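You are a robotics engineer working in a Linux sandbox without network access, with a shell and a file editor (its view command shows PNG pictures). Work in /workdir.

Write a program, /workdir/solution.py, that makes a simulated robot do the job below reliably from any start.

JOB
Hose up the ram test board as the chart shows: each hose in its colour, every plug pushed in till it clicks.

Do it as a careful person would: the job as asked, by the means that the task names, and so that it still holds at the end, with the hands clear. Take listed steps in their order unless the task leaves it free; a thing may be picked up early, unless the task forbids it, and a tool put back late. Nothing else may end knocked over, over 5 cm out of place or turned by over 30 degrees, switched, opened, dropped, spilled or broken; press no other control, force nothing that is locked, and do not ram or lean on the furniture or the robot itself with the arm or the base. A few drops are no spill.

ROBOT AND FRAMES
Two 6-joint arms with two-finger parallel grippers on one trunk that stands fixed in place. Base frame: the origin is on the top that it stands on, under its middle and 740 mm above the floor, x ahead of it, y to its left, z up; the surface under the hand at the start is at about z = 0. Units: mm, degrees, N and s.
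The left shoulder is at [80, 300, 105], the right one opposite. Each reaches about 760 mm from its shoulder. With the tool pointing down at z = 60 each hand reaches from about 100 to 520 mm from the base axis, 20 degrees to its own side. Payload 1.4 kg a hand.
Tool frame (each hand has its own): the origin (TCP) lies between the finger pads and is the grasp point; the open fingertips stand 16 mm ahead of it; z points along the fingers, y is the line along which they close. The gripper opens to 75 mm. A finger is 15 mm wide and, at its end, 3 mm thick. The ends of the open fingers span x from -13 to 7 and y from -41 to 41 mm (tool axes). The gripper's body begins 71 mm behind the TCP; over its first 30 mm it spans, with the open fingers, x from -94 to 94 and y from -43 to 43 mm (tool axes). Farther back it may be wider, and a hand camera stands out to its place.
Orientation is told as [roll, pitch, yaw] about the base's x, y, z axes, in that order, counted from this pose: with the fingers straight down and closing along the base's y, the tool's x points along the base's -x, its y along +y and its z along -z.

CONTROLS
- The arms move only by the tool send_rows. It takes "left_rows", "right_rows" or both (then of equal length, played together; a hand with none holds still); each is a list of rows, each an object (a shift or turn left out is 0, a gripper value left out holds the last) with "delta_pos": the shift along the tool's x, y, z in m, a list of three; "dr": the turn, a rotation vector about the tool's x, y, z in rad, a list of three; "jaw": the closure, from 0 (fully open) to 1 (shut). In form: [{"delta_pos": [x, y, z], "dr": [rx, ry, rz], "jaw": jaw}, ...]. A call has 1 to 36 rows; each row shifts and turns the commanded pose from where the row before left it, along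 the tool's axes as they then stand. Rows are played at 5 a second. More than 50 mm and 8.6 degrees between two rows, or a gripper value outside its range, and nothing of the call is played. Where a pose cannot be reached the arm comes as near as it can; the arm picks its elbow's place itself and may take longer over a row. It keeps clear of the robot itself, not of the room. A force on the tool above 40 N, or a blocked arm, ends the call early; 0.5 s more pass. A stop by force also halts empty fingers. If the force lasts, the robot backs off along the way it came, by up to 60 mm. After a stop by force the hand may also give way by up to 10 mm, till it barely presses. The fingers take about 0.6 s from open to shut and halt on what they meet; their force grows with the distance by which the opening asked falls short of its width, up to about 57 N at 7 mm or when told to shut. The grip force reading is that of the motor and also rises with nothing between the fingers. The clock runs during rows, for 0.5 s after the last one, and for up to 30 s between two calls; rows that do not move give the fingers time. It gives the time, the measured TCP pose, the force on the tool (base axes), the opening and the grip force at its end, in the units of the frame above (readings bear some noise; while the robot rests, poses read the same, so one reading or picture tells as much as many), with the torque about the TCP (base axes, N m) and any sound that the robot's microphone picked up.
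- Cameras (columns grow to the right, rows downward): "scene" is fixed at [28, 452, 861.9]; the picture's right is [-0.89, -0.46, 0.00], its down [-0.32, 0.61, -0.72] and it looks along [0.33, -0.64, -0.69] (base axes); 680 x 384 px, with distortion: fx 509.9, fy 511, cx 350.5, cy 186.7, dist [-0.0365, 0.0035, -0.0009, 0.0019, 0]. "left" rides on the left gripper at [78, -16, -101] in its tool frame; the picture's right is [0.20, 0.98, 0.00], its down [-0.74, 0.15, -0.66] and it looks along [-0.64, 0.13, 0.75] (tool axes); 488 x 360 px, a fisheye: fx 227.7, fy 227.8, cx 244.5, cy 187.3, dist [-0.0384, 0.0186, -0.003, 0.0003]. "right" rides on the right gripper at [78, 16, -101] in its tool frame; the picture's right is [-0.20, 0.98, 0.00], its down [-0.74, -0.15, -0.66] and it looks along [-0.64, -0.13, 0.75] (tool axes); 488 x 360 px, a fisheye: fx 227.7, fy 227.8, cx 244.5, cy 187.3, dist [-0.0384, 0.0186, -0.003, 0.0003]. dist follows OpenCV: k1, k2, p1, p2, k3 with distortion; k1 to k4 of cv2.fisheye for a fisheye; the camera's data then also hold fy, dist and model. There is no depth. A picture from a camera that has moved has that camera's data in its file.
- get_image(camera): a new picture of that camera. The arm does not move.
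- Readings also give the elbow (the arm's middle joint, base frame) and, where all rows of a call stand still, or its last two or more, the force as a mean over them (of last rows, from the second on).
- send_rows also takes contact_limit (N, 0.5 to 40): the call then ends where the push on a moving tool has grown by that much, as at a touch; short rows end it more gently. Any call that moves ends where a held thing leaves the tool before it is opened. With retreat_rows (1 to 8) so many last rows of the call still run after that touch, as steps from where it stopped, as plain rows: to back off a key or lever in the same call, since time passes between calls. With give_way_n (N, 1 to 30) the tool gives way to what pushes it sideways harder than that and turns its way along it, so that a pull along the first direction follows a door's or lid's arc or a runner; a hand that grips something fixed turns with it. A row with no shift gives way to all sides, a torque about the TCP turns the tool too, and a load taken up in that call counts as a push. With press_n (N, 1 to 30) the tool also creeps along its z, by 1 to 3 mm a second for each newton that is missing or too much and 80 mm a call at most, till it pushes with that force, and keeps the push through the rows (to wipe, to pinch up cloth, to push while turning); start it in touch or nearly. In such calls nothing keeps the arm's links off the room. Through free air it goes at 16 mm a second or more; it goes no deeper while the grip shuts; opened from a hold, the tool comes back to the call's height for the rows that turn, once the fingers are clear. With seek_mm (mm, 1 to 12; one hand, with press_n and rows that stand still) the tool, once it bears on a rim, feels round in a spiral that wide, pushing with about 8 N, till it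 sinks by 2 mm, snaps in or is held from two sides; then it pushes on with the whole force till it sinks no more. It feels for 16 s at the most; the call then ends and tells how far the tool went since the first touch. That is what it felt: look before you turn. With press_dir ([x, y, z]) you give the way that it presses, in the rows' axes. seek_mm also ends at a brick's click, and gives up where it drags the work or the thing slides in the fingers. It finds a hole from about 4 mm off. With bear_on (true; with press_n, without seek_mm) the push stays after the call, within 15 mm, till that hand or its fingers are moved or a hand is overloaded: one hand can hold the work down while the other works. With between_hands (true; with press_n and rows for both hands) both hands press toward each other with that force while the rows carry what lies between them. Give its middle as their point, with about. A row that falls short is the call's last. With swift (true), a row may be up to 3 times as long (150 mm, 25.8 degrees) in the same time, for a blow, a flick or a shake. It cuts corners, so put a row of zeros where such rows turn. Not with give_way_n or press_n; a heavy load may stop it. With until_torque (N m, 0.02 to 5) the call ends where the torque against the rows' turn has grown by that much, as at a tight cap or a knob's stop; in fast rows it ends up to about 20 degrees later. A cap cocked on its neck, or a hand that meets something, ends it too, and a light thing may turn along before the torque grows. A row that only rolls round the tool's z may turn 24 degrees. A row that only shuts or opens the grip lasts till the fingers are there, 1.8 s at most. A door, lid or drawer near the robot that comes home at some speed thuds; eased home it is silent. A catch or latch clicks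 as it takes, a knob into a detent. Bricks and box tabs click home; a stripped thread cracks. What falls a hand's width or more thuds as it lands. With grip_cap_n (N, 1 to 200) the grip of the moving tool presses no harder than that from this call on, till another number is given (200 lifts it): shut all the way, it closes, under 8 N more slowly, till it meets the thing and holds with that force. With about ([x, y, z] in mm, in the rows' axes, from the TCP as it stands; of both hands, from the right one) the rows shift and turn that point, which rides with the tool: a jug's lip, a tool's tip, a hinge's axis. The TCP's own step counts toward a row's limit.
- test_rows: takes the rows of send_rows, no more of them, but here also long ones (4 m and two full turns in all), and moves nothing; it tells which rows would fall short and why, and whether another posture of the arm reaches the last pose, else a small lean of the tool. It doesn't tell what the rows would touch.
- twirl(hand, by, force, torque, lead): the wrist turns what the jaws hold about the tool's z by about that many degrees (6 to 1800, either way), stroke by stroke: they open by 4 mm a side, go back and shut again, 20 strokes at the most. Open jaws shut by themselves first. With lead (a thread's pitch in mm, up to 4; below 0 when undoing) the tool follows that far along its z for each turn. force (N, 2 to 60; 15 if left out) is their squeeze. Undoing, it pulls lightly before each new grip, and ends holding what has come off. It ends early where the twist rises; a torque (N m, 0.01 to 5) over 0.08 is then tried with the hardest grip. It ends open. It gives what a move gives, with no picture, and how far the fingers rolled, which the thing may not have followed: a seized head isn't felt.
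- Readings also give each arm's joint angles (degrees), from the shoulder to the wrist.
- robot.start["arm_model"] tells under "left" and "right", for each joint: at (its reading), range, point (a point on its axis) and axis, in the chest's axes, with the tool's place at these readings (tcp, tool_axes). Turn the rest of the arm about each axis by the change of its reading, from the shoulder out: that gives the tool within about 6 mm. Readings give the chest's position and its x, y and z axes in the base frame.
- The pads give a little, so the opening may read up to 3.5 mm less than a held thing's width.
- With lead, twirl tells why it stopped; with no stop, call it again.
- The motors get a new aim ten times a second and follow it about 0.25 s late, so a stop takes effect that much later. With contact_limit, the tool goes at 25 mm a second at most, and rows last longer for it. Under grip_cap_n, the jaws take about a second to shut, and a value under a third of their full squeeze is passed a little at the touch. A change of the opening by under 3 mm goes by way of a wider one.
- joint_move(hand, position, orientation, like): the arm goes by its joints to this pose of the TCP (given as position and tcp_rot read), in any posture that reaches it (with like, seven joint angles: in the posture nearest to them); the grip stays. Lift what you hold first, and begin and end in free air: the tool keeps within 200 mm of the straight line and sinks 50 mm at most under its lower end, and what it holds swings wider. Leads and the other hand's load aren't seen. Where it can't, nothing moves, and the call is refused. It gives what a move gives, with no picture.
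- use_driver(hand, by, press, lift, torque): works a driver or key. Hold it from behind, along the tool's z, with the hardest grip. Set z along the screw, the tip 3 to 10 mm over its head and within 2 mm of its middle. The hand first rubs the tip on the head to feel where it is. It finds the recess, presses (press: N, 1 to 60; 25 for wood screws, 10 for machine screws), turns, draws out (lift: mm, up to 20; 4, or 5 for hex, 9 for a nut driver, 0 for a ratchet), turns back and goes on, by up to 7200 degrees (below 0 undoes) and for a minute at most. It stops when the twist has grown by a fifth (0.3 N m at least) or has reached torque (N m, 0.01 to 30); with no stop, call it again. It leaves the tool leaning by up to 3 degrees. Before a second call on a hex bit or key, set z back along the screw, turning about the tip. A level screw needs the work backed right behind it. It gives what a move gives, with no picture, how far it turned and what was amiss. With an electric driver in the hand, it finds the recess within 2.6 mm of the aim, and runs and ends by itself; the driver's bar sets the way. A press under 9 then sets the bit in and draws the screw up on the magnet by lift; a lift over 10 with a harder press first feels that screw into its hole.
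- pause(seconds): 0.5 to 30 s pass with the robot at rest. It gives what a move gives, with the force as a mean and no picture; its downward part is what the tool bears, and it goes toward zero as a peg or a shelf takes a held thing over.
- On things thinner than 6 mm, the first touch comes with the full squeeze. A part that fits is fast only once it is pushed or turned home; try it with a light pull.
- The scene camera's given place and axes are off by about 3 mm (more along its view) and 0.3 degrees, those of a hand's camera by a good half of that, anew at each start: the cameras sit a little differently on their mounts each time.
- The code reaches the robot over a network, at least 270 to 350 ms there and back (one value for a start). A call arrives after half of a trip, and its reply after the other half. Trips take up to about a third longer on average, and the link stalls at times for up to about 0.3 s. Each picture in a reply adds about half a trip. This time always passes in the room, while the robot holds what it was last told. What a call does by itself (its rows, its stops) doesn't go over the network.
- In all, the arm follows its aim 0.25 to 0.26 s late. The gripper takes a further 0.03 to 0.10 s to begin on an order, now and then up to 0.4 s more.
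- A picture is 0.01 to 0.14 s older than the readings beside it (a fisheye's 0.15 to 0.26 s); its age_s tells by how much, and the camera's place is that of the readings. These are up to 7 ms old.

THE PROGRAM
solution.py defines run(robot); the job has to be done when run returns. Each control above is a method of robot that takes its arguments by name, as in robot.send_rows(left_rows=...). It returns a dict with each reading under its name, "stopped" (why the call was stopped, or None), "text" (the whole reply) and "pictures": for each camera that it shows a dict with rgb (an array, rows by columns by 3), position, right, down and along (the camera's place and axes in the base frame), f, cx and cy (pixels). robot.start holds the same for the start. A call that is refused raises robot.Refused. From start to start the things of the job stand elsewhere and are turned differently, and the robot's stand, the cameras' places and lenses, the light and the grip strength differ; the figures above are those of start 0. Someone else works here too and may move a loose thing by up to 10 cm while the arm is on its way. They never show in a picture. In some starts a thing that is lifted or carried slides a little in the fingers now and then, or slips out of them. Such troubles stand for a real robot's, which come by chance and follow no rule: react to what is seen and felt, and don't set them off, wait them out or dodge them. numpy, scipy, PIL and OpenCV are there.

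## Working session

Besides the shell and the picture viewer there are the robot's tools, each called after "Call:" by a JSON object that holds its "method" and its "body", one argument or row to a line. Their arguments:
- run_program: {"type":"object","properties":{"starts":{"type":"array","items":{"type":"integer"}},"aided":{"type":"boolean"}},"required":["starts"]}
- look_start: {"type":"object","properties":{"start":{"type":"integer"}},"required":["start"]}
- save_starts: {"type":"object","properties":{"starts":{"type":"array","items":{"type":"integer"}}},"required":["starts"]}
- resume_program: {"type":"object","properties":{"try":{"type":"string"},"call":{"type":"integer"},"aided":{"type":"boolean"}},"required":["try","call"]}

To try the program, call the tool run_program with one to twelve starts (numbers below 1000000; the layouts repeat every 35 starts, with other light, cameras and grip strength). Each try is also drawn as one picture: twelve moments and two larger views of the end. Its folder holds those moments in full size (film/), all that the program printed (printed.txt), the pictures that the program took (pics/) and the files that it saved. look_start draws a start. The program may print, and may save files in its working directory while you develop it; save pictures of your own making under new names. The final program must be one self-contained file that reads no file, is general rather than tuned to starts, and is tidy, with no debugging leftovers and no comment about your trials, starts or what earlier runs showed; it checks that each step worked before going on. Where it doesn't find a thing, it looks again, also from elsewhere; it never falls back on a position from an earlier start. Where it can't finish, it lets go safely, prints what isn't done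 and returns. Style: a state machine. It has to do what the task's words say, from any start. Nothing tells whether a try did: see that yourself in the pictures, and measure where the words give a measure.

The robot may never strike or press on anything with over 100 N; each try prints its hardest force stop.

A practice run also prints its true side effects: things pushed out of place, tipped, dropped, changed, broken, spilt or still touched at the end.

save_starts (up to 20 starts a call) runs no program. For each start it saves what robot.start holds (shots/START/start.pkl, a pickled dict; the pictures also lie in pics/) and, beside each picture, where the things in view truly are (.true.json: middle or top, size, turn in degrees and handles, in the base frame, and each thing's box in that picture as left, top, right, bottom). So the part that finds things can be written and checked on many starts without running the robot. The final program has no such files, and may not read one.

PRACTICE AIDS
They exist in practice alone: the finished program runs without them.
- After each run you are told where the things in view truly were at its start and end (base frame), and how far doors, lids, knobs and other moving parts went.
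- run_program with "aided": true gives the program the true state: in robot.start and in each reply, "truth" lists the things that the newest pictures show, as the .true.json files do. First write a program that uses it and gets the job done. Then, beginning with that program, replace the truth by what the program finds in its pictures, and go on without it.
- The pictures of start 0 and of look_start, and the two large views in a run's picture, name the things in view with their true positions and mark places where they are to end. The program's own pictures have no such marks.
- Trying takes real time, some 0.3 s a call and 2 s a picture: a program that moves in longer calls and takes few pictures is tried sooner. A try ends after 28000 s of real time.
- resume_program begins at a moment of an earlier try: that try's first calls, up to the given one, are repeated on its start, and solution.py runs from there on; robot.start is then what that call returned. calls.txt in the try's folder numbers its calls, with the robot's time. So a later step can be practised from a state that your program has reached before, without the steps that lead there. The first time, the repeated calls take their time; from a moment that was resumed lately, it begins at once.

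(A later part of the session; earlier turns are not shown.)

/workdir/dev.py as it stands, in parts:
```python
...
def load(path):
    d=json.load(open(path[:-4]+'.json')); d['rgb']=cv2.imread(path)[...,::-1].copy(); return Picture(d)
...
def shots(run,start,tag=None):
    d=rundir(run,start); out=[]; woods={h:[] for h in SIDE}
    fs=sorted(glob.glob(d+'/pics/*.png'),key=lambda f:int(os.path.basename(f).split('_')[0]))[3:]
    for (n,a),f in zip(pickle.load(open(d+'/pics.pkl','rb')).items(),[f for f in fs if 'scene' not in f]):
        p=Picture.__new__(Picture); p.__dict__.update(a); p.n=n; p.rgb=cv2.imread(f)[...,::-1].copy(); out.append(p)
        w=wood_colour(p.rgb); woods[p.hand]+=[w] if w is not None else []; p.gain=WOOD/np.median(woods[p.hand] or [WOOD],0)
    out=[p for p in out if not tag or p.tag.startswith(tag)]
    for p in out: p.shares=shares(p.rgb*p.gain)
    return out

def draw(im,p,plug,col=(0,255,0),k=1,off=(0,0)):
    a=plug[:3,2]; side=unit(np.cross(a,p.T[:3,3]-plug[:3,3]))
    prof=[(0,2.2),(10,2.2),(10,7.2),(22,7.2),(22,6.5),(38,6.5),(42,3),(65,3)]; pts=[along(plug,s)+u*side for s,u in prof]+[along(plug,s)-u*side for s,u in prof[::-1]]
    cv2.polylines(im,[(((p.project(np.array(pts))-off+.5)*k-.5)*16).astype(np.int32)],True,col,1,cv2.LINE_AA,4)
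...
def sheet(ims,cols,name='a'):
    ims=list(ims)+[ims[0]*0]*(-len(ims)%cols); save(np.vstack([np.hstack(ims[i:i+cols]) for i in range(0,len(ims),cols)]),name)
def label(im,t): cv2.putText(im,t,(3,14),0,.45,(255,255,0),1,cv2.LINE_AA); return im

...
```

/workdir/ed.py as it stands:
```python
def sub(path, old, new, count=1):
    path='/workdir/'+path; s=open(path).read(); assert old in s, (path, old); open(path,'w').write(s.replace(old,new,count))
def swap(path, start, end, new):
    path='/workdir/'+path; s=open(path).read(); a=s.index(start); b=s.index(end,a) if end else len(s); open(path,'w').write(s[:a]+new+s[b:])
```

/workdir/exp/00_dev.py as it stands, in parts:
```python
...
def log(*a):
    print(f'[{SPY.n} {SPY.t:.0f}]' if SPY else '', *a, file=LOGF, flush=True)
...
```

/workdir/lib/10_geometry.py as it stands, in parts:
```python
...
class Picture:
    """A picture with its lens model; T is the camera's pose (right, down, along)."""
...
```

View /workdir/runs/016_start41/film/09_743s.png

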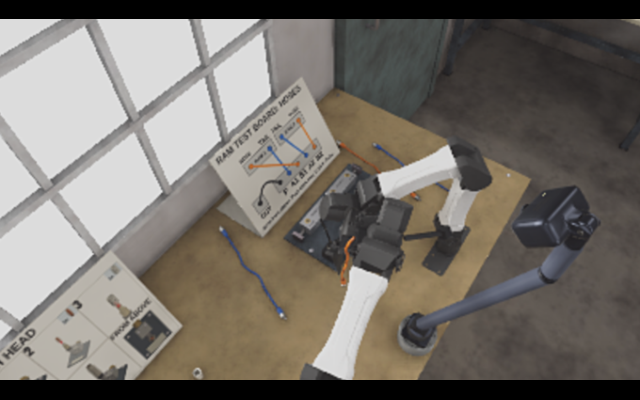

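```bash
cd /workdir; cat > q31.py <<'E'
import re,glob,numpy as np
rows=[]
for f in sorted(glob.glob('runs/01[36]_start*/log.txt')):
    L=open(f).read().split('\n'); found=held=None; st=''
    for i,l in enumerate(L):
        if 'STATE' in l: st=l.split()[3]
        num=lambda s:np.array([float(v) for v in re.findall(r'-?\d+\.?\d*',s)])
        if '  found' in l: found=num(l.split('found')[1].split('off')[0]); tl=num(l.split('] hd')[1].split('scores')[0])
        if '  held' in l: held=num(l.split('held')[1].split('x_z')[0]); rise=num(l.split('rise')[1])[0]
        if '  take' in l and st=='hand_over':
            hd=num(l.split('hd')[1])[0]; ok='slant' in l; d=found-held; off=(hd-np.degrees(np.arctan2(d[1],d[0]))+180)%360-180
            lean=-tl[1]*np.cos(np.radians(tl[0]-hd))
            rows.append((abs(off),f[5:16],l.split()[3],ok,round(off),rise,round(np.hypot(*d[:2])),round(lean), 'moved' in L[i+1]))
for r in sorted(rows): print(*r[1:],end=' | ')
E
python3 q31.py
```

```text
016_start43 left True 0 -56.0 69 4 False | 016_start39 right False 3 3.0 169 23 False | 013_start43 right False 5 28.0 102 -11 False | 016_start39 right False 9 10.0 168 12 False | 016_start39 right False -16 35.0 177 33 False | 016_start43 right False -16 36.0 165 25 False | 016_start45 left True -19 -38.0 102 2 False | 016_start43 right False -19 31.0 166 24 True | 016_start39 right False 20 1.0 158 8 False | 016_start43 right False -21 23.0 160 24 False | 016_start43 right False -22 22.0 163 20 False | 016_start44 right True 23 47.0 148 7 False | 016_start43 right False -23 21.0 166 25 True | 016_start39 right False -26 14.0 169 37 False | 016_start40 right True 27 9.0 155 5 False | 016_start56 right True 29 63.0 141 8 False | 016_start41 right False 29 6.0 122 -7 False | 016_start56 right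 True 30 11.0 118 -1 False | 016_start56 right True 31 32.0 118 20 False | 016_start45 right True 31 29.0 180 11 False | 016_start44 right True 33 14.0 113 -9 False | 013_start56 right False -36 21.0 111 -3 False | 016_start44 right False 37 39.0 151 3 False | 016_start41 right False 37 1.0 119 -9 False | 016_start42 right True 39 27.0 85 -9 False | 016_start64 right False 39 -2.0 150 1 False | 016_start45 right True 42 41.0 100 -15 False | 016_start51 right True 42 6.0 169 10 False | 016_start41 right False 44 50.0 134 -5 False | 016_start41 right False 45 13.0 127 -5 False | 016_start51 left True 46 33.0 163 6 False | 016_start41 right False 47 24.0 132 -4 False | 016_start51 left True 48 32.0 165 6 False | 016_start35 right False 48 10.0 130 -21 False | 016_start41 right False 48 10.0 129 -6 False | 016_start39 right False 51 -4.0 157 -14 False | 016_start35 right False 53 15.0 142 -23 False | 016_start35 right True 54 5.0 132 -8 False | 016_start47 right True 57 23.0 124 -1 False | 016_start42 right False 57 -6.0 142 2 False | 016_start64 right True 63 -17.0 132 4 False | 013_start43 left True 63 20.0 154 3 False | 016_start47 right False 64 19.0 158 -5 False | 016_start56 left True 64 20.0 164 3 False | 013_start56 left False 64 10.0 160 -1 False | 016_start56 left True 66 -19.0 133 0 False | 016_start35 right False 69 1.0 136 -23 False | 016_start42 right True 69 38.0 135 3 False | 013_start64 right True -74 -9.0 147 7 False | 016_start47 left True 74 -34.0 110 1 False | 016_start47 left True 74 23.0 161 1 False | 016_start47 right True 76 12.0 156 2 False | 016_start51 right True 77 74.0 123 2 False | 013_start56 left True 77 -14.0 145 -4 False | 016_start43 right False 80 36.0 165 21 False | 013_start47 right True -89 47.0 86 6 False | 016_start43 right False 97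 31.0 165 6 False | 013_start64 left True -101 78.0 107 4 False | 013_start47 left True -103 42.0 81 13 False | 016_start41 left True 104 38.0 163 -1 False | 016_start43 left True -108 66.0 147 -2 False | 016_start42 left True 108 -30.0 121 -2 False | 016_start44 right False -110 -48.0 88 -1 False | 016_start42 right True 119 -8.0 156 -2 False | 016_start40 left False -134 57.0 128 -27 False | 016_start45 left True 138 67.0 140 -4 False | 016_start39 left True -138 76.0 130 -5 False | 016_start51 right True -139 57.0 153 -1 False | 013_start47 right True -142 -48.0 88 8 False | 016_start39 left True -146 32.0 155 -2 False | 016_start45 right True 146 33.0 165 -6 False | 016_start44 right False -147 -37.0 105 -4 False | 013_start39 right True 151 72.0 132 -1 False | 013_start45 right True 151 34.0 129 6 False | 016_start35 left True 154 56.0 146 -5 False | 016_start44 right False -157 -27.0 123 -5 False | 016_start44 right True 157 49.0 154 -4 False | 016_start43 right True -157 17.0 130 18 False | 016_start64 left True -158 66.0 128 0 False | 016_start44 right True -164 -39.0 105 -4 False | 016_start56 right True 164 73.0 136 2 False | 013_start42 right True -165 66.0 149 -5 False | 016_start41 right True 167 66.0 140 -2 False | 013_start45 right True 168 60.0 144 -7 False | 016_start42 right True 170 29.0 167 -5 False | 013_start51 right True 172 69.0 138 -8 False | 013_start35 right True 172 64.0 147 -9 False | 013_start44 right True 172 53.0 163 -8 False | 016_start35 right True 175 62.0 146 -5 False | 016_start47 right True -176 75.0 135 -6 False | 016_start40 left False 176 30.0 130 -33 True | 016_start40 left False -177 42.0 140 -35 False | 013_start43 right True 177 34.0 160 -4 False | 013_start41 right True -178 65.0 139 -5 False | 013_start56 right True 178 50.0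 158 -8 False | 016_start40 left False -180 49.0 137 -33 False | 
```

```bash
cd /workdir; cat > q32.py <<'E'
from dev import *
ims=[]
for a in sys.argv[2:]:
    s,ns=a.split(':'); P={p.n:p for p in shots(int(sys.argv[1]),int(s))}
    for n in map(int,ns.split(',')):
        p=P[n]; im=p.rgb.copy()
        if hasattr(p,'plug'): draw(im,p,p.plug)
        ims.append(label(im,f'{s}:{n} {p.hand} {p.tag}'))
sheet(ims,3)
E
python3 q32.py 16 41:140,162,182,201,221 44:138,311 40:124 39:288
```

```text
(no output)
```

View /workdir/view/a.png

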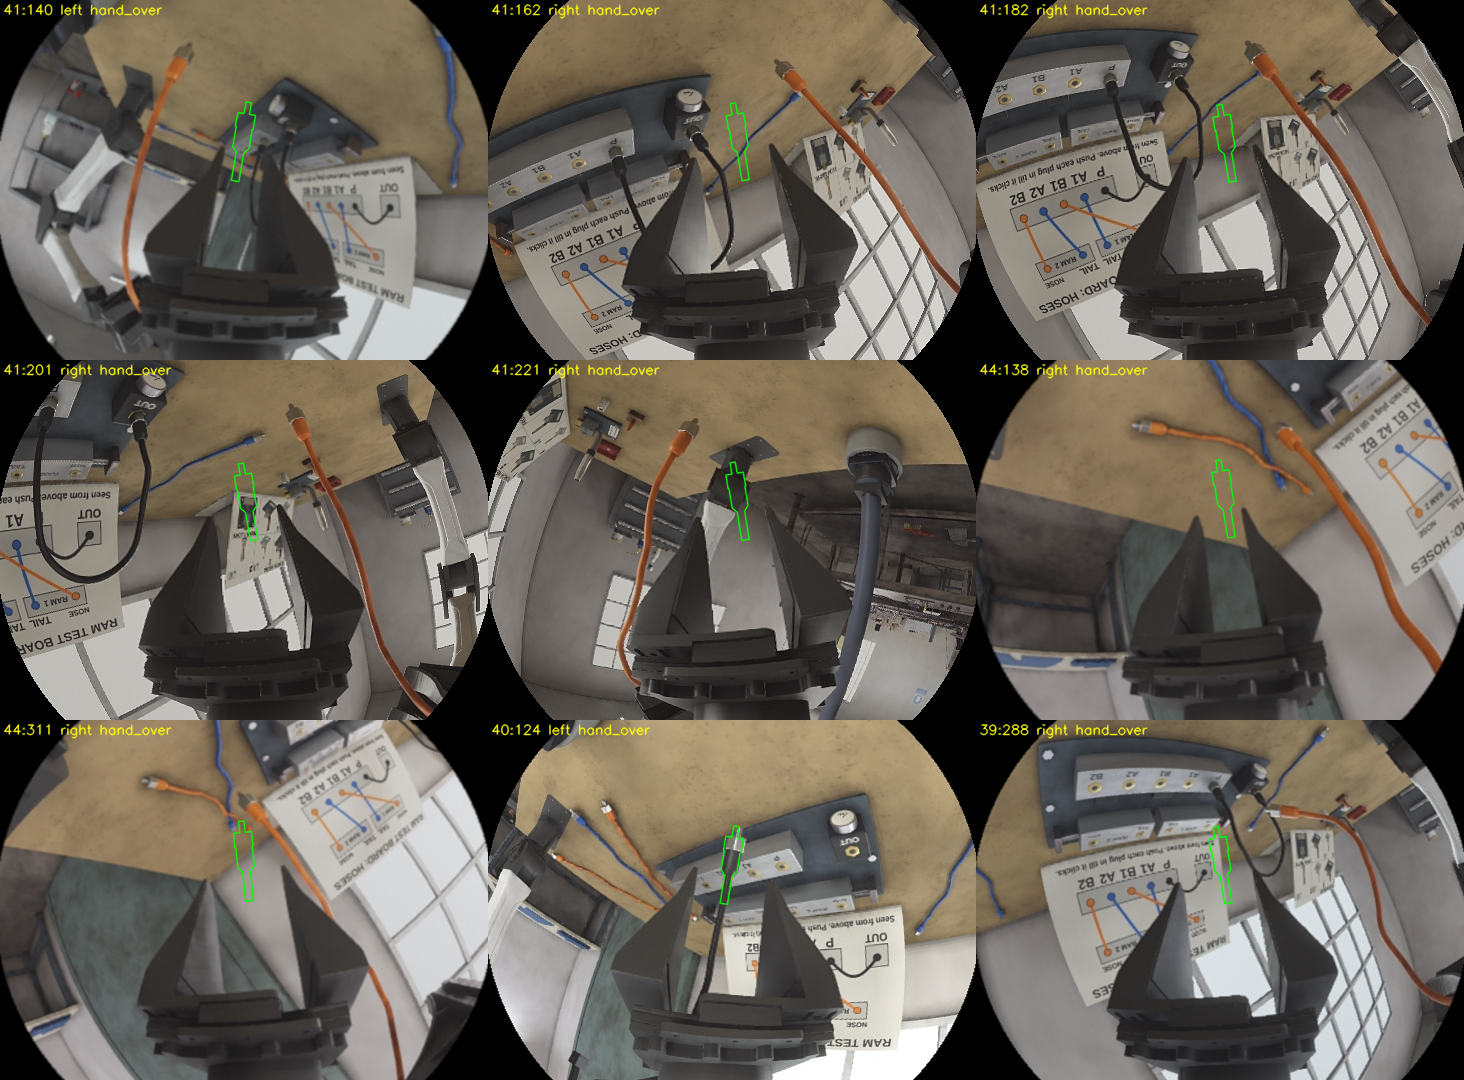

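```bash
cd /workdir; ls runs/016_start41/pics | head -12; python3 - <<'E'
from ed import *
swap('dev.py', "    fs=sorted(glob.glob(d+'/pics", "        p=Picture.__new__", """    fs=sorted(glob.glob(d+'/pics/*.png'),key=lambda f:int(os.path.basename(f).split('_')[0]))[3:]
    by=dict(zip([int(l.split()[0]) for l in open(d+'/calls.txt') if 'get_image' in l],fs))
    for n,a in pickle.load(open(d+'/pics.pkl','rb')).items():
        f=by[n]
""")
E
python3 q32.py 16 41:140,162,182,201,221 44:138,311 40:124 39:288
```

```text
000_left.json
000_left.png
000_right.json
000_right.png
000_scene.json
000_scene.png
007_left.json
007_left.png
011_right.json
011_right.png
014_right.json
014_right.png
```

View /workdir/view/a.png

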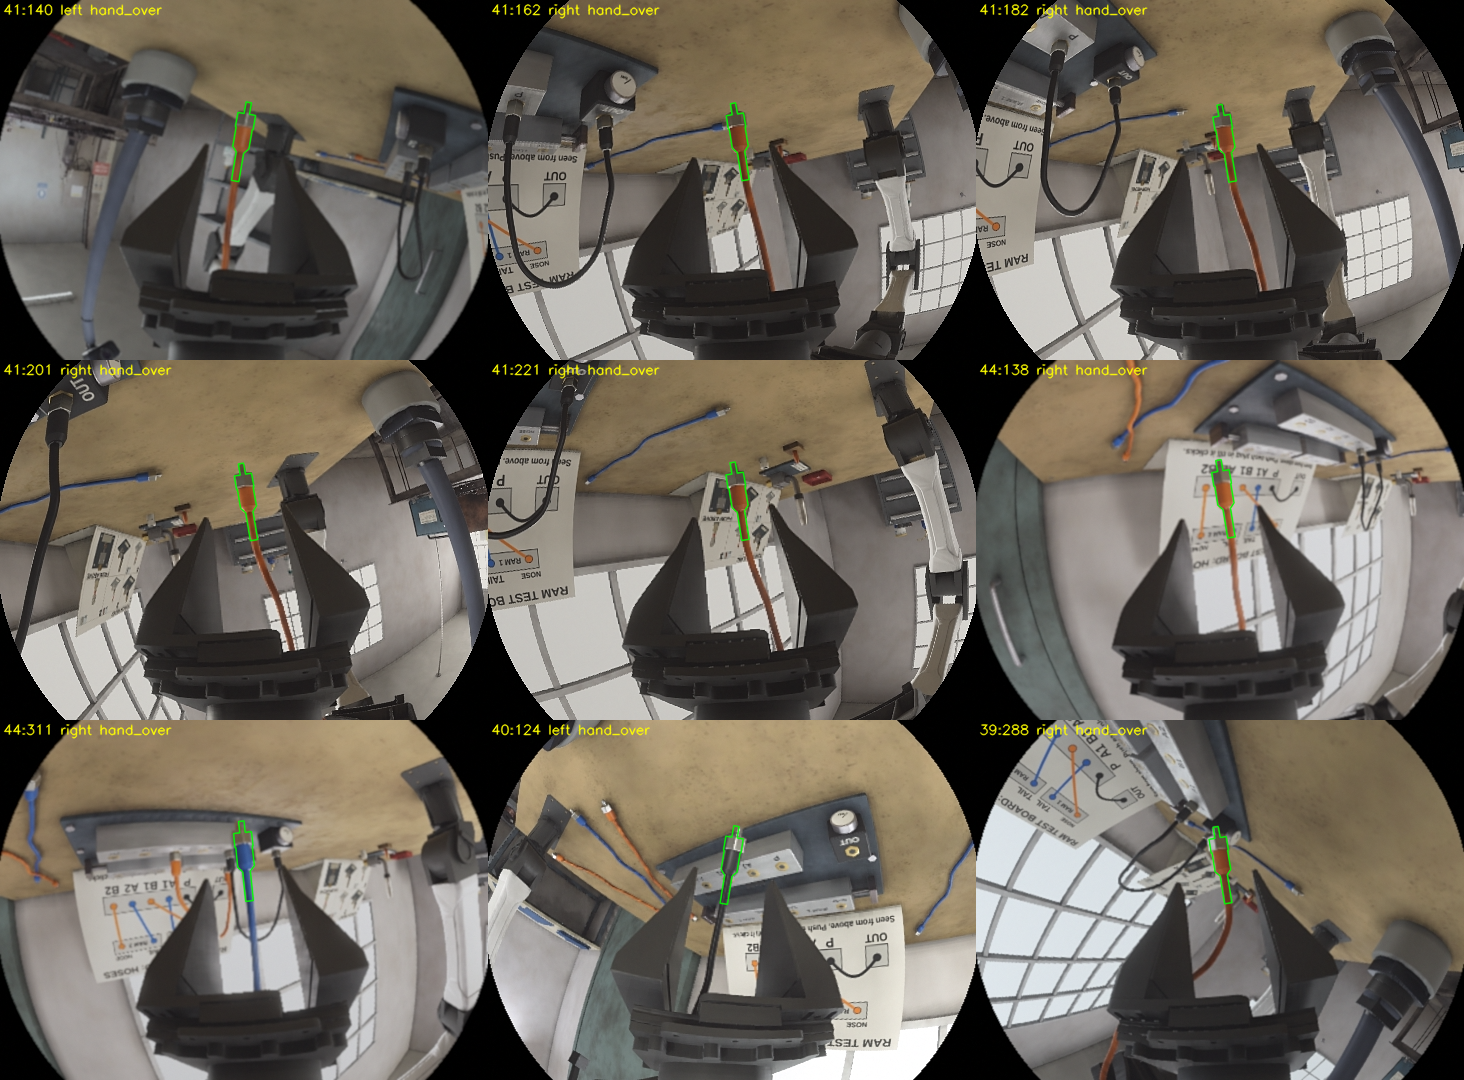

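```bash
cd /workdir; for s in 35 39 40 41 42 43 44 45 47 51 56 64; do echo == $s; grep -E -A0 "call |CUT|REFUSED|NO ROUTE|   to |NO CH|NO CAND|sync|Traceback|SETBACK.*(cut|slip|slid|reach|free way)" runs/016_start$s/log.txt | sed 's/line \[.*\] \[/[/; s/the commanded pose.*//; s/path \[\[.*\]\] //' | cut -c1-215; done
```

```text
== 35
[102 368] NO ROUTE from right [  51.   20.   83.   74.  111. -101.] tcp [375. -69. 144.] slack 14; crowd 0.00 
   to right [133. -11. 119.  73. 109. -78.] tcp [-17. -83. 133.] slack 15; crowd 0.00
--
[102 368]   SETBACK search there is no free way for the arm ['look_around', 'view', 'travel', 'route', 'route']
--
[208 780]   NO CHOICE hand_over 21 [0.37, 0.37, 0.88] arm 11@49 soft -1@43 right [ 43.  22.  77.  68.  64. -53.] tcp [319.   4. 139.] slack 20; crowd 0.98
[208 780]   SETBACK hand_over the hanging plug cannot be reached []
--
[231 877]    call send_rows  {'right hand out of reach, approached as far as the arm can': 'row 5 (row 5: the arm would meet the other arm; short by 8.0 mm and 2.0 degrees)'}
[231 877]    CUT right [  5.  15. 109.  34.  42. -59.] tcp [ 434. -168.   71.] slack 40; crowd 0.90 other [ 72.9  32.4  73.7  20.9 118.   19.4] F [-2.6, 0.7, -0.9]
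[231 877]   SETBACK plug_first a move was cut short ['push_in', 'clicks', 'settle', 'move', 'play', 'play']
--
[232 880]    sync right [-0.1  0.   0.   0.2  0.   0. ] 2.6
[234 888]    call send_rows  {'right hand out of reach, approached as far as the arm can': 'row 4 (row 4: the arm would meet the other arm; short by 5.0 mm and 0.0 degrees)'}
[234 888]    CUT right [  4.  16. 100.  46.  41. -68.] tcp [ 439. -173.  101.] slack 39; crowd 0.90 other [ 73.   37.2  68.3  19.2 111.2  14. ] F [-0.3, -1.1, 0.3]
[234 888]   SETBACK plug_first a move was cut short ['push_in', 'move', 'play', 'play']
--
[240 905]    sync right [0.  0.  0.1 0.  0.1 0. ] 1.0
== 39
[68 252]    call send_rows stopped in row 8 (left hand): the held thing left the tool; 
--
[68 252]   SETBACK hand_over the plug has slipped from the left hand ['inspect', 'inspect', 'view', 'travel', 'play', 'play', 'check_grips']
[69 254]    sync right [0. 0. 0. 0. 0. 0.] 1.3
[71 259]    sync left [-0.1  0.   0.1  0.   0.   0. ] 1.1
--
[231 882] NO ROUTE from right [-27.   1. 108.  56.  48. -28.] tcp [ 354. -349.  138.] slack 32; crowd 0.00 
   to right [ 39. -47. 164.   7. 126. -35.] tcp [ 290. -260.   92.] slack 11; crowd 0.35
--
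[231 882]   SETBACK hand_over there is no free way for the arm ['take', 'take', 'travel', 'route', 'route']
--
[246 955]    call send_rows  {'the right forearm leant on something, up to 6 N': ''}
--
[269 1056]    call send_rows  {'right hand out of reach, approached as far as the arm can': "row 26 (row 26: the arm would meet the robot's body; short by 5.0 mm and 3.0 degrees)"}
[269 1056]    CUT right [ 48. -41. 160.  12.  98.  22.] tcp [ 218. -125.   50.] slack 15; crowd 0.90 other [ 86.   -7.4  98.1  25.1 115.6 101.3] F [1.1, 1.7, 1.6]
--
[269 1056]   SETBACK hand_over a move was cut short ['take', 'take', 'travel', 'play', 'play']
--
[270 1058]    sync right [ 0.   0.   0.   0.   0.  -0.1] 1.9
--
[293 1156] NO ROUTE from right [ 81. -52. 156.  22. 121. -39.] tcp [ 191. -113.  121.] slack 19; crowd 0.60 
   to right [-36. -25. 122.  44.  90.   0.] tcp [ 273. -462.  164.] slack 44; crowd 0.00
--
[293 1156]   SETBACK show there is no free way for the arm ['present', 'rest', 'travel', 'route', 'route']
== 40
[61 215]   SETBACK pick the plug cannot be reached []
--
[83 309] NO ROUTE from right [ 66. -32. 146.  35. 159.  82.] tcp [ 281. -161.  133.] slack 19; crowd 0.00 
   to right [14. 16. 80. 79. 96. 66.] tcp [ 399. -196.  148.] slack 9; crowd 0.31
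--
[83 309]   SETBACK show there is no free way for the arm ['inspect', 'inspect', 'view', 'travel', 'route', 'route']
--
[202 795]    call send_rows  {'heard': 'thud'}
[202 795] NO ROUTE from arm 13@46 left [ 76.  -3. 112.  66. 128.  39.] tcp [203.  81. 121.] slack 22; crowd 0.81 
   to left [-35. -25. 122.  41.  90.   0.] tcp [304. 461. 167.] slack 47; crowd 0.00
--
[202 795]   SETBACK finish there is no free way for the arm ['rest', 'travel', 'route', 'route']
== 41
[275 999]    call send_rows  {'right hand out of reach, approached as far as the arm can': "row 17 (row 17: the arm can't take that pose from this posture; short by 21.0 mm and 4.0 degrees)"}
[275 999]    CUT right [ 78. -59. 104.  38.  81. -13.] tcp [  85. -133.  443.] slack 29; crowd 0.90 other [ 63.2 -25.3 103.2  36.5  67.8  89.6] F [-0.3, 0.6, -1.8]
--
[275 999]   SETBACK show a move was cut short ['inspect', 'inspect', 'view', 'travel', 'play', 'play']
--
[277 1003]    call send_rows  {'heard': 'thud'}
[279 1009]    sync right [-0.8  0.   0.   0.1 -0.8  0.1] 1.0
== 42
[89 316]    call send_rows  {'right hand out of reach, approached as far as the arm can': "row 5 (row 5: the arm would meet the robot's body; short by 14.0 mm and 3.0 degrees)"}
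[89 316]    CUT hard 7@0 right [ 85. -31. 153.  18. 132.  38.] tcp [167. -73.  63.] slack 22; crowd 0.90 other [ 85.7 -30.1 136.7  27.9 131.1  32.8] F [-0.5, 1.1, 12.2]
[91 319]    sync right [ 0.   0.2 -0.2 -0.5  0.3  0.6] 1.2
--
[98 347]    call send_rows  {'right hand out of reach, approached as far as the arm can': "row 5 (row 5: the arm would meet the robot's body; short by 11.0 mm and 2.0 degrees)"}
[98 347]    CUT hard 5@0 right [ 85. -30. 153.  18. 132.  38.] tcp [167. -72.  61.] slack 22; crowd 0.90 other [ 85.7 -30.1 136.7  27.9 131.1  32.8] F [2.7, 1.5, 10.0]
[100 350]    call send_rows  {'right hand out of reach, approached as far as the arm can': "row 2 (row 2: the arm would meet the robot's body; short by 5.0 mm and 0.0 degrees)"}
[100 350]    CUT hard 1@0 right [ 86. -31. 153.  21. 133.  41.] tcp [162. -78.  58.] slack 22; crowd 0.90 other [ 85.7 -30.1 136.7  27.9 131.1  32.8] F [5.9, 1.8, 5.9]
[100 350]   SETBACK plug_first a move was cut short ['push_in', 'move', 'play', 'play']
--
[101 351]    sync right [ 0.   0.1 -0.1 -0.6  0.3  0.1] 1.4
--
[356 1365]    call send_rows  {'left hand out of reach, approached as far as the arm can': "row 17 (row 17: the arm can't take that pose from this posture; short by 4.0 mm and 1.0 degrees)"}
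[356 1365]    CUT left [ 29. -52.  93.  63.  98.  34.] tcp [188. 227. 398.] slack 25; crowd 0.90 other [ 47.3   7.7  72.6  39.7  63.1 -93.4] F [-0.8, 0.2, -2.0]
--
[356 1365]   SETBACK show a move was cut short ['inspect', 'inspect', 'view', 'travel', 'play', 'play']
--
[357 1367]    sync left [1.5 0.  0.  0.1 2.  0.4] 1.8
== 43
[79 282]    call send_rows  {'right hand out of reach, approached as far as the arm can': "row 4 (row 4: the arm would meet the robot's body; short by 10.0 mm and 3.0 degrees)"}
[79 282]    CUT hard 10@0 right [ 78. -40. 162.  10. 139.  34.] tcp [ 214. -119.   64.] slack 13; crowd 0.90 other [ 75.4 -18.6 130.9  21.1 125.3  28.6] F [-1.8, -3.4, 12.5]
[80 284]    call send_rows  {'right hand out of reach, approached as far as the arm can': "row 3 (row 3: the arm would meet the robot's body; short by 8.0 mm and 0.0 degrees)"}
[80 284]    CUT hard 10@0 right [ 77. -40. 162.  11. 139.  34.] tcp [ 214. -120.   64.] slack 13; crowd 0.90 other [ 75.4 -18.6 130.9  21.1 125.3  28.6] F [2.4, 1.0, 5.7]
[80 284]   SETBACK plug_first a move was cut short ['push_in', 'move', 'play', 'play']
--
[81 287]    sync right [-0.2  0.2 -0.2 -0.7  0.9  0.3] 3.3
--
[90 316]    call send_rows  {'right hand out of reach, approached as far as the arm can': "row 3 (row 3: the arm would meet the robot's body; short by 13.0 mm and 3.0 degrees)"}
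[90 316]    CUT hard 7@0 right [ 74. -44. 165.   7. 133.  27.] tcp [ 217. -120.   61.] slack 10; crowd 0.90 other [ 76.5 -17.4 129.5  22.6 127.2  30.9] F [1.5, 1.9, 5.8]
[91 317]    call send_rows  {'right hand out of reach, approached as far as the arm can': "row 2 (row 2: the arm would meet the robot's body; short by 7.0 mm and 0.0 degrees)"}
[91 317]    CUT hard 7@0 right [ 74. -44. 165.   7. 133.  27.] tcp [ 217. -120.   61.] slack 10; crowd 0.90 other [ 76.5 -17.4 129.5  22.6 127.2  30.9] F [1.0, 2.6, 6.2]
[91 317]   SETBACK plug_first a move was cut short ['push_in', 'move', 'play', 'play']
--
[92 320]    sync right [ 0.  -0.6 -0.1 -0.1  0.4  0. ] 3.1
--
[102 357]    call send_rows  {'right hand out of reach, approached as far as the arm can': "row 6 (row 6: the arm would meet the robot's body; short by 9.0 mm and 2.0 degrees)"}
[102 357]    CUT hard 4@15 right [ 80. -35. 161.  12. 145.  43.] tcp [ 213. -119.   58.] slack 14; crowd 0.90 other [ 70.8 -12.2 127.7  11.6 111.9  15.8] F [4.8, 0.6, 11.5]
[104 360]    sync right [-0.3  0.1 -0.3 -0.2  0.5  0.5] 1.1
--
[113 394]    call send_rows  {'right hand out of reach, approached as far as the arm can': "row 6 (row 6: the arm would meet the robot's body; short by 10.0 mm and 2.0 degrees)"}
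[113 394]    CUT hard 5@15 right [ 81. -37. 163.  10. 145.  42.] tcp [ 212. -120.   59.] slack 12; crowd 0.90 other [ 70.8 -12.2 127.7  11.6 111.9  15.8] F [-0.9, -1.7, 15.7]
[114 395]    call send_rows  {'right hand out of reach, approached as far as the arm can': "row 2 (row 2: the arm would meet the robot's body; short by 4.0 mm and 0.0 degrees)"}
[114 395]    CUT hard 5@15 right [ 81. -37. 163.  11. 145.  42.] tcp [ 212. -120.   59.] slack 12; crowd 0.90 other [ 70.8 -12.2 127.7  11.6 111.9  15.8] F [5.7, 3.0, 8.3]
[114 395]   SETBACK plug_first a move was cut short ['push_in', 'move', 'play', 'play']
--
[115 397]    sync right [-0.1 -0.2 -0.2 -0.5  1.1  0.3] 1.9
--
[149 532]    call send_rows  {'right hand out of reach, approached as far as the arm can': "row 4 (row 4: the arm would meet the robot's body; short by 4.0 mm and 1.0 degrees)"}
[149 532]    CUT hard 1@0 right [ 73. -32. 154.  20. 134.  41.] tcp [ 217. -118.   57.] slack 21; crowd 0.90 other [ 76.9 -15.1 128.5  17.3 120.9  23.9] F [0.5, 0.0, 10.8]
[151 535]    sync right [ 0.   0.2 -0.2 -0.4  0.5  0.1] 1.1
--
[157 560]    call send_rows  {'right hand out of reach, approached as far as the arm can': "row 4 (row 4: the arm would meet the robot's body; short by 6.0 mm and 1.0 degrees)"}
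[157 560]    CUT hard 2@0 right [ 73. -32. 155.  20. 134.  42.] tcp [ 217. -119.   58.] slack 20; crowd 0.90 other [ 76.9 -15.1 128.5  17.3 120.9  23.9] F [0.6, -0.7, 9.8]
[159 562]    sync right [ 0.   0.1 -0.1 -0.4  0.4  0.3] 1.1
--
[165 588]    call send_rows  {'right hand out of reach, approached as far as the arm can': "row 5 (row 5: the arm would meet the robot's body; short by 6.0 mm and 1.0 degrees)"}
[165 588]    CUT hard -2@0 arm 10@46 right [ 68. -29. 150.  25. 126.  41.] tcp [ 218. -119.   55.] slack 25; crowd 1.97 other [ 76.9 -15.1 128.5  17.3 120.9  23.9] F [2.9, 1.8, 9.9]
--
[168 593]    sync right [-0.1 -0.2  0.   0.   0.   0. ] 1.2
--
[236 854] NO ROUTE from right [  40.   21.   75.   68.   38. -107.] tcp [325.  58. 185.] slack 11; crowd 0.43 
   to soft 8@29 right [ 85.   8. 122.  22. 156. 100.] tcp [226.  59.  96.] slack 18; crowd 0.00
--
[236 854]   SETBACK hand_over there is no free way for the arm ['take', 'take', 'travel', 'route', 'route']
--
[260 945]    call send_rows  {'heard': 'pop, pop'}
--
[346 1276] NO ROUTE from right [ 37.  17.  82.  53.  32. -95.] tcp [348.  57. 204.] slack 23; crowd 0.03 
   to soft 1@29 right [ 81.   3. 122.  18. 146.  90.] tcp [237.  65. 117.] slack 28; crowd 0.20
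--
[346 1276]   SETBACK hand_over there is no free way for the arm ['take', 'take', 'travel', 'route', 'route']
--
[348 1283]    call send_rows  {'heard': 'thud'}
== 44
== 45
[234 875] NO ROUTE from right [-21. -18. 119.  63.  44. -43.] tcp [ 293. -289.  162.] slack 25; crowd 0.00 
   to right [ 66. -26. 131.  60. 149.  79.] tcp [ 244. -173.  148.] slack 28; crowd 0.22
--
[234 875]   SETBACK show there is no free way for the arm ['inspect', 'inspect', 'view', 'travel', 'route', 'route']
--
[242 916] NO ROUTE from right [ 72. -42. 133.  61. 143.  91.] tcp [ 213. -158.  172.] slack 27; crowd 0.55 
   to right [ -7.  -7. 105.  78.  49. -66.] tcp [ 299. -254.  167.] slack 10; crowd 0.00
--
[242 916]   SETBACK hand_over there is no free way for the arm ['inspect', 'inspect', 'view', 'travel', 'route', 'route']
--
[243 928]    call send_rows  {'right hand out of reach, approached as far as the arm can': 'row 12 (row 12: joint 4 at its end (1 is at the shoulder); short by 19.0 mm and 2.0 degrees)'}
[243 928]    CUT right [ 36. -63. 116.  70. 151.  68.] tcp [ 202. -347.  305.] slack 18; crowd 0.90 other [64.7 10.7 77.3 24.8 66.1 83. ] F [1.3, 0.7, 1.7]
[243 928]   SETBACK show a move was cut short ['present', 'rest', 'travel', 'play', 'play']
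--
[244 930]    sync right [-1.3 -0.9  0.6 -1.4 -1.2 -1.7] 2.0
--
[259 997]   NO CHOICE hand_over 23 [0.97, 0.45, 0.92] arm 9@47 right [ 48. -14. 114.  58. 125.  28.] tcp [ 283. -164.  162.] slack 30; crowd 0.97
[259 997]   SETBACK hand_over the hanging plug cannot be reached []
--
[309 1192]    call send_rows  {'right hand out of reach, approached as far as the arm can': "row 1 (row 1: the arm can't take that pose from this posture; short by 0.0 mm and 3.0 degrees)"}
[309 1192]    CUT hard 1@15 right [ 43.  48.  60.  36.  66. -25.] tcp [435. 128.  57.] slack 40; crowd 0.90 other [ 58.4 -16.7 129.8  14.2 111.1  15.3] F [-1.5, -1.4, 0.2]
[309 1192]   SETBACK plug_first a move was cut short ['push_in', 'jaws', 'play', 'play']
--
[310 1193]    sync right [ 0.  -0.1  0.   0.2 -0.2 -0.7] 1.3
== 47
[253 942]    call send_rows  {'right hand out of reach, approached as far as the arm can': 'row 15 (row 15: the arm would meet the other arm; short by 7.0 mm and 2.0 degrees)'}
[253 942]    CUT right [ 23. -33. 139.  39. 103.  23.] tcp [ 293. -228.   95.] slack 36; crowd 0.90 other [54.8 15.4 74.1 28.2 52.3 80.5] F [0.5, -1.8, 2.3]
--
[253 942]   SETBACK show a move was cut short ['inspect', 'inspect', 'view', 'travel', 'play', 'play']
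--
[254 943]    sync right [ 0.   0.1  0.  -0.1 -0.1 -0.1] 1.7
== 51
[59 212]    call send_rows  {'left hand out of reach, approached as far as the arm can': "row 7 (row 7: the arm can't take that pose from this posture; short by 24.0 mm and 4.0 degrees)"}
[59 212]    CUT left [108. -44.  77.  66.  96. -65.] tcp [ 55. 145. 480.] slack 22; crowd 0.90 other [-36.8 -36.3 119.7  46.9  90.   -0. ] F [1.2, -0.6, -0.2]
[59 212]   SETBACK search a move was cut short ['look_around', 'view', 'travel', 'play', 'play']
[60 214]    sync left [-0.9  0.1 -0.1  0.6 -0.2  0.2] 1.8
[62 219]   SETBACK search no black plug is to be seen within reach []
--
[187 688]    call send_rows  {'right hand out of reach, approached as far as the arm can': 'row 3 (row 3: the arm would meet the other arm; short by 3.0 mm and 0.0 degrees)'}
[187 688]    CUT right [ 26.  24.  89.  62.  35. -82.] tcp [372. -29. 101.] slack 26; crowd 0.90 other [ 70.6  17.5  94.7  16.3 116.6  19.6] F [-8.7, -11.4, 5.8]
[187 688]   SETBACK plug_first a move was cut short ['push_in', 'clicks', 'settle', 'move', 'play', 'play']
--
[188 692]    sync right [-0.4 -0.6  0.1  3.7 -1.3 -1.9] 4.0
--
[199 731]    call send_rows  {'right hand out of reach, approached as far as the arm can': 'row 22 (row 22: the arm would meet the other arm; short by 1.0 mm and 3.0 degrees)'}
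[199 731]    CUT hard -25@43 soft 11@32 right [ 30.  15. 121.  19.  43. -41.] tcp [328. -33.  23.] slack 41; crowd 3.54 other [ 78.7  16.5  95.4  28.  133.2  39.1] F [-14.8, -17.3, 21.6]
[201 734]    sync right [ 0.  -1.8 -0.2  2.3 -7.3 -3.6] 1.1
--
[228 834]    call send_rows  {'right hand out of reach, approached as far as the arm can': 'row 9 (row 9: the arm would meet the other arm; short by 6.0 mm and 0.0 degrees)'}
[228 834]    CUT hard -4@43 right [ 31.   8. 127.  -4.  54. -26.] tcp [384. -20.  62.] slack 48; crowd 1.37 other [ 78.7  16.5  95.4  28.  133.2  39.1] F [-1.4, -4.5, 3.5]
[230 837]    sync right [-0.1  0.1  0.  -0.1  0.  -0.2] 1.0
== 56
[52 179]    call send_rows  {'heard': 'thud'}
== 64
[85 341]   SETBACK hand_over a pose is out of reach ['take', 'take', 'settle', 'move']
--
[154 618]    call send_rows  {'left hand out of reach, approached as far as the arm can': "row 9 (row 9: the arm would meet the robot's body; short by 7.0 mm and 0.0 degrees)"}
[154 618]    CUT hard 12@0 left [ 82. -42. 156.  32. 136.  47.] tcp [171. 129.  67.] slack 19; crowd 0.90 other [-39.1 -41.4 116.7  58.4  90.    0. ] F [-0.1, -2.7, 1.7]
[156 621]    sync left [ 0.1  0.2 -0.1  0.3  0.   0. ] 1.1
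--
[159 628]    call send_rows  {'left hand out of reach, approached as far as the arm can': "row 8 (row 8: the arm would meet the robot's body; short by 6.0 mm and 0.0 degrees)"}
[159 628]    CUT hard 11@0 left [ 83. -41. 155.  32. 137.  48.] tcp [171. 129.  66.] slack 20; crowd 0.90 other [-39.1 -41.4 116.7  58.4  90.    0. ] F [-1.6, -1.2, 4.5]
[161 630]    sync left [-0.1 -0.1  0.1  0.   0.  -0.1] 1.0
--
[168 658]    call send_rows  {'left hand out of reach, approached as far as the arm can': "row 2 (row 2: the arm would meet the robot's body; short by 7.0 mm and 2.0 degrees)"}
[168 658]    CUT hard 7@15 left [ 77. -37. 151.  35. 129.  45.] tcp [173. 128.  64.] slack 24; crowd 0.90 other [-39.1 -41.4 116.7  58.4  90.    0. ] F [-1.9, 1.0, 7.7]
[170 661]    sync left [ 0.   0.1 -0.1  0.3 -0.2  0.4] 1.1
--
[175 674]    call send_rows  {'left hand out of reach, approached as far as the arm can': "row 8 (row 8: the arm would meet the robot's body; short by 7.0 mm and 0.0 degrees)"}
[175 674]    CUT hard 11@15 left [ 88. -43. 159.  28. 144.  47.] tcp [171. 130.  66.] slack 16; crowd 0.90 other [-39.1 -41.4 116.7  58.4  90.    0. ] F [-3.6, 0.0, 5.4]
[177 676]    REFUSED joint_move it found no way there; nothing moved
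[177 676]    sync left [0. 0. 0. 0. 0. 0.] 0.0
--
[182 689]    call send_rows  {'left hand out of reach, approached as far as the arm can': "row 8 (row 8: the arm would meet the robot's body; short by 7.0 mm and 0.0 degrees)"}
[182 689]    CUT hard 9@0 left [ 82. -41. 155.  32. 136.  47.] tcp [171. 129.  65.] slack 20; crowd 0.90 other [-39.1 -41.4 116.7  58.4  90.    0. ] F [-3.2, -0.5, 4.9]
--
[185 696]    sync left [ 0.   0.1 -0.1  0.4 -1.  -0.3] 3.4
--
[225 834]   SETBACK pick the plug cannot be reached []
```

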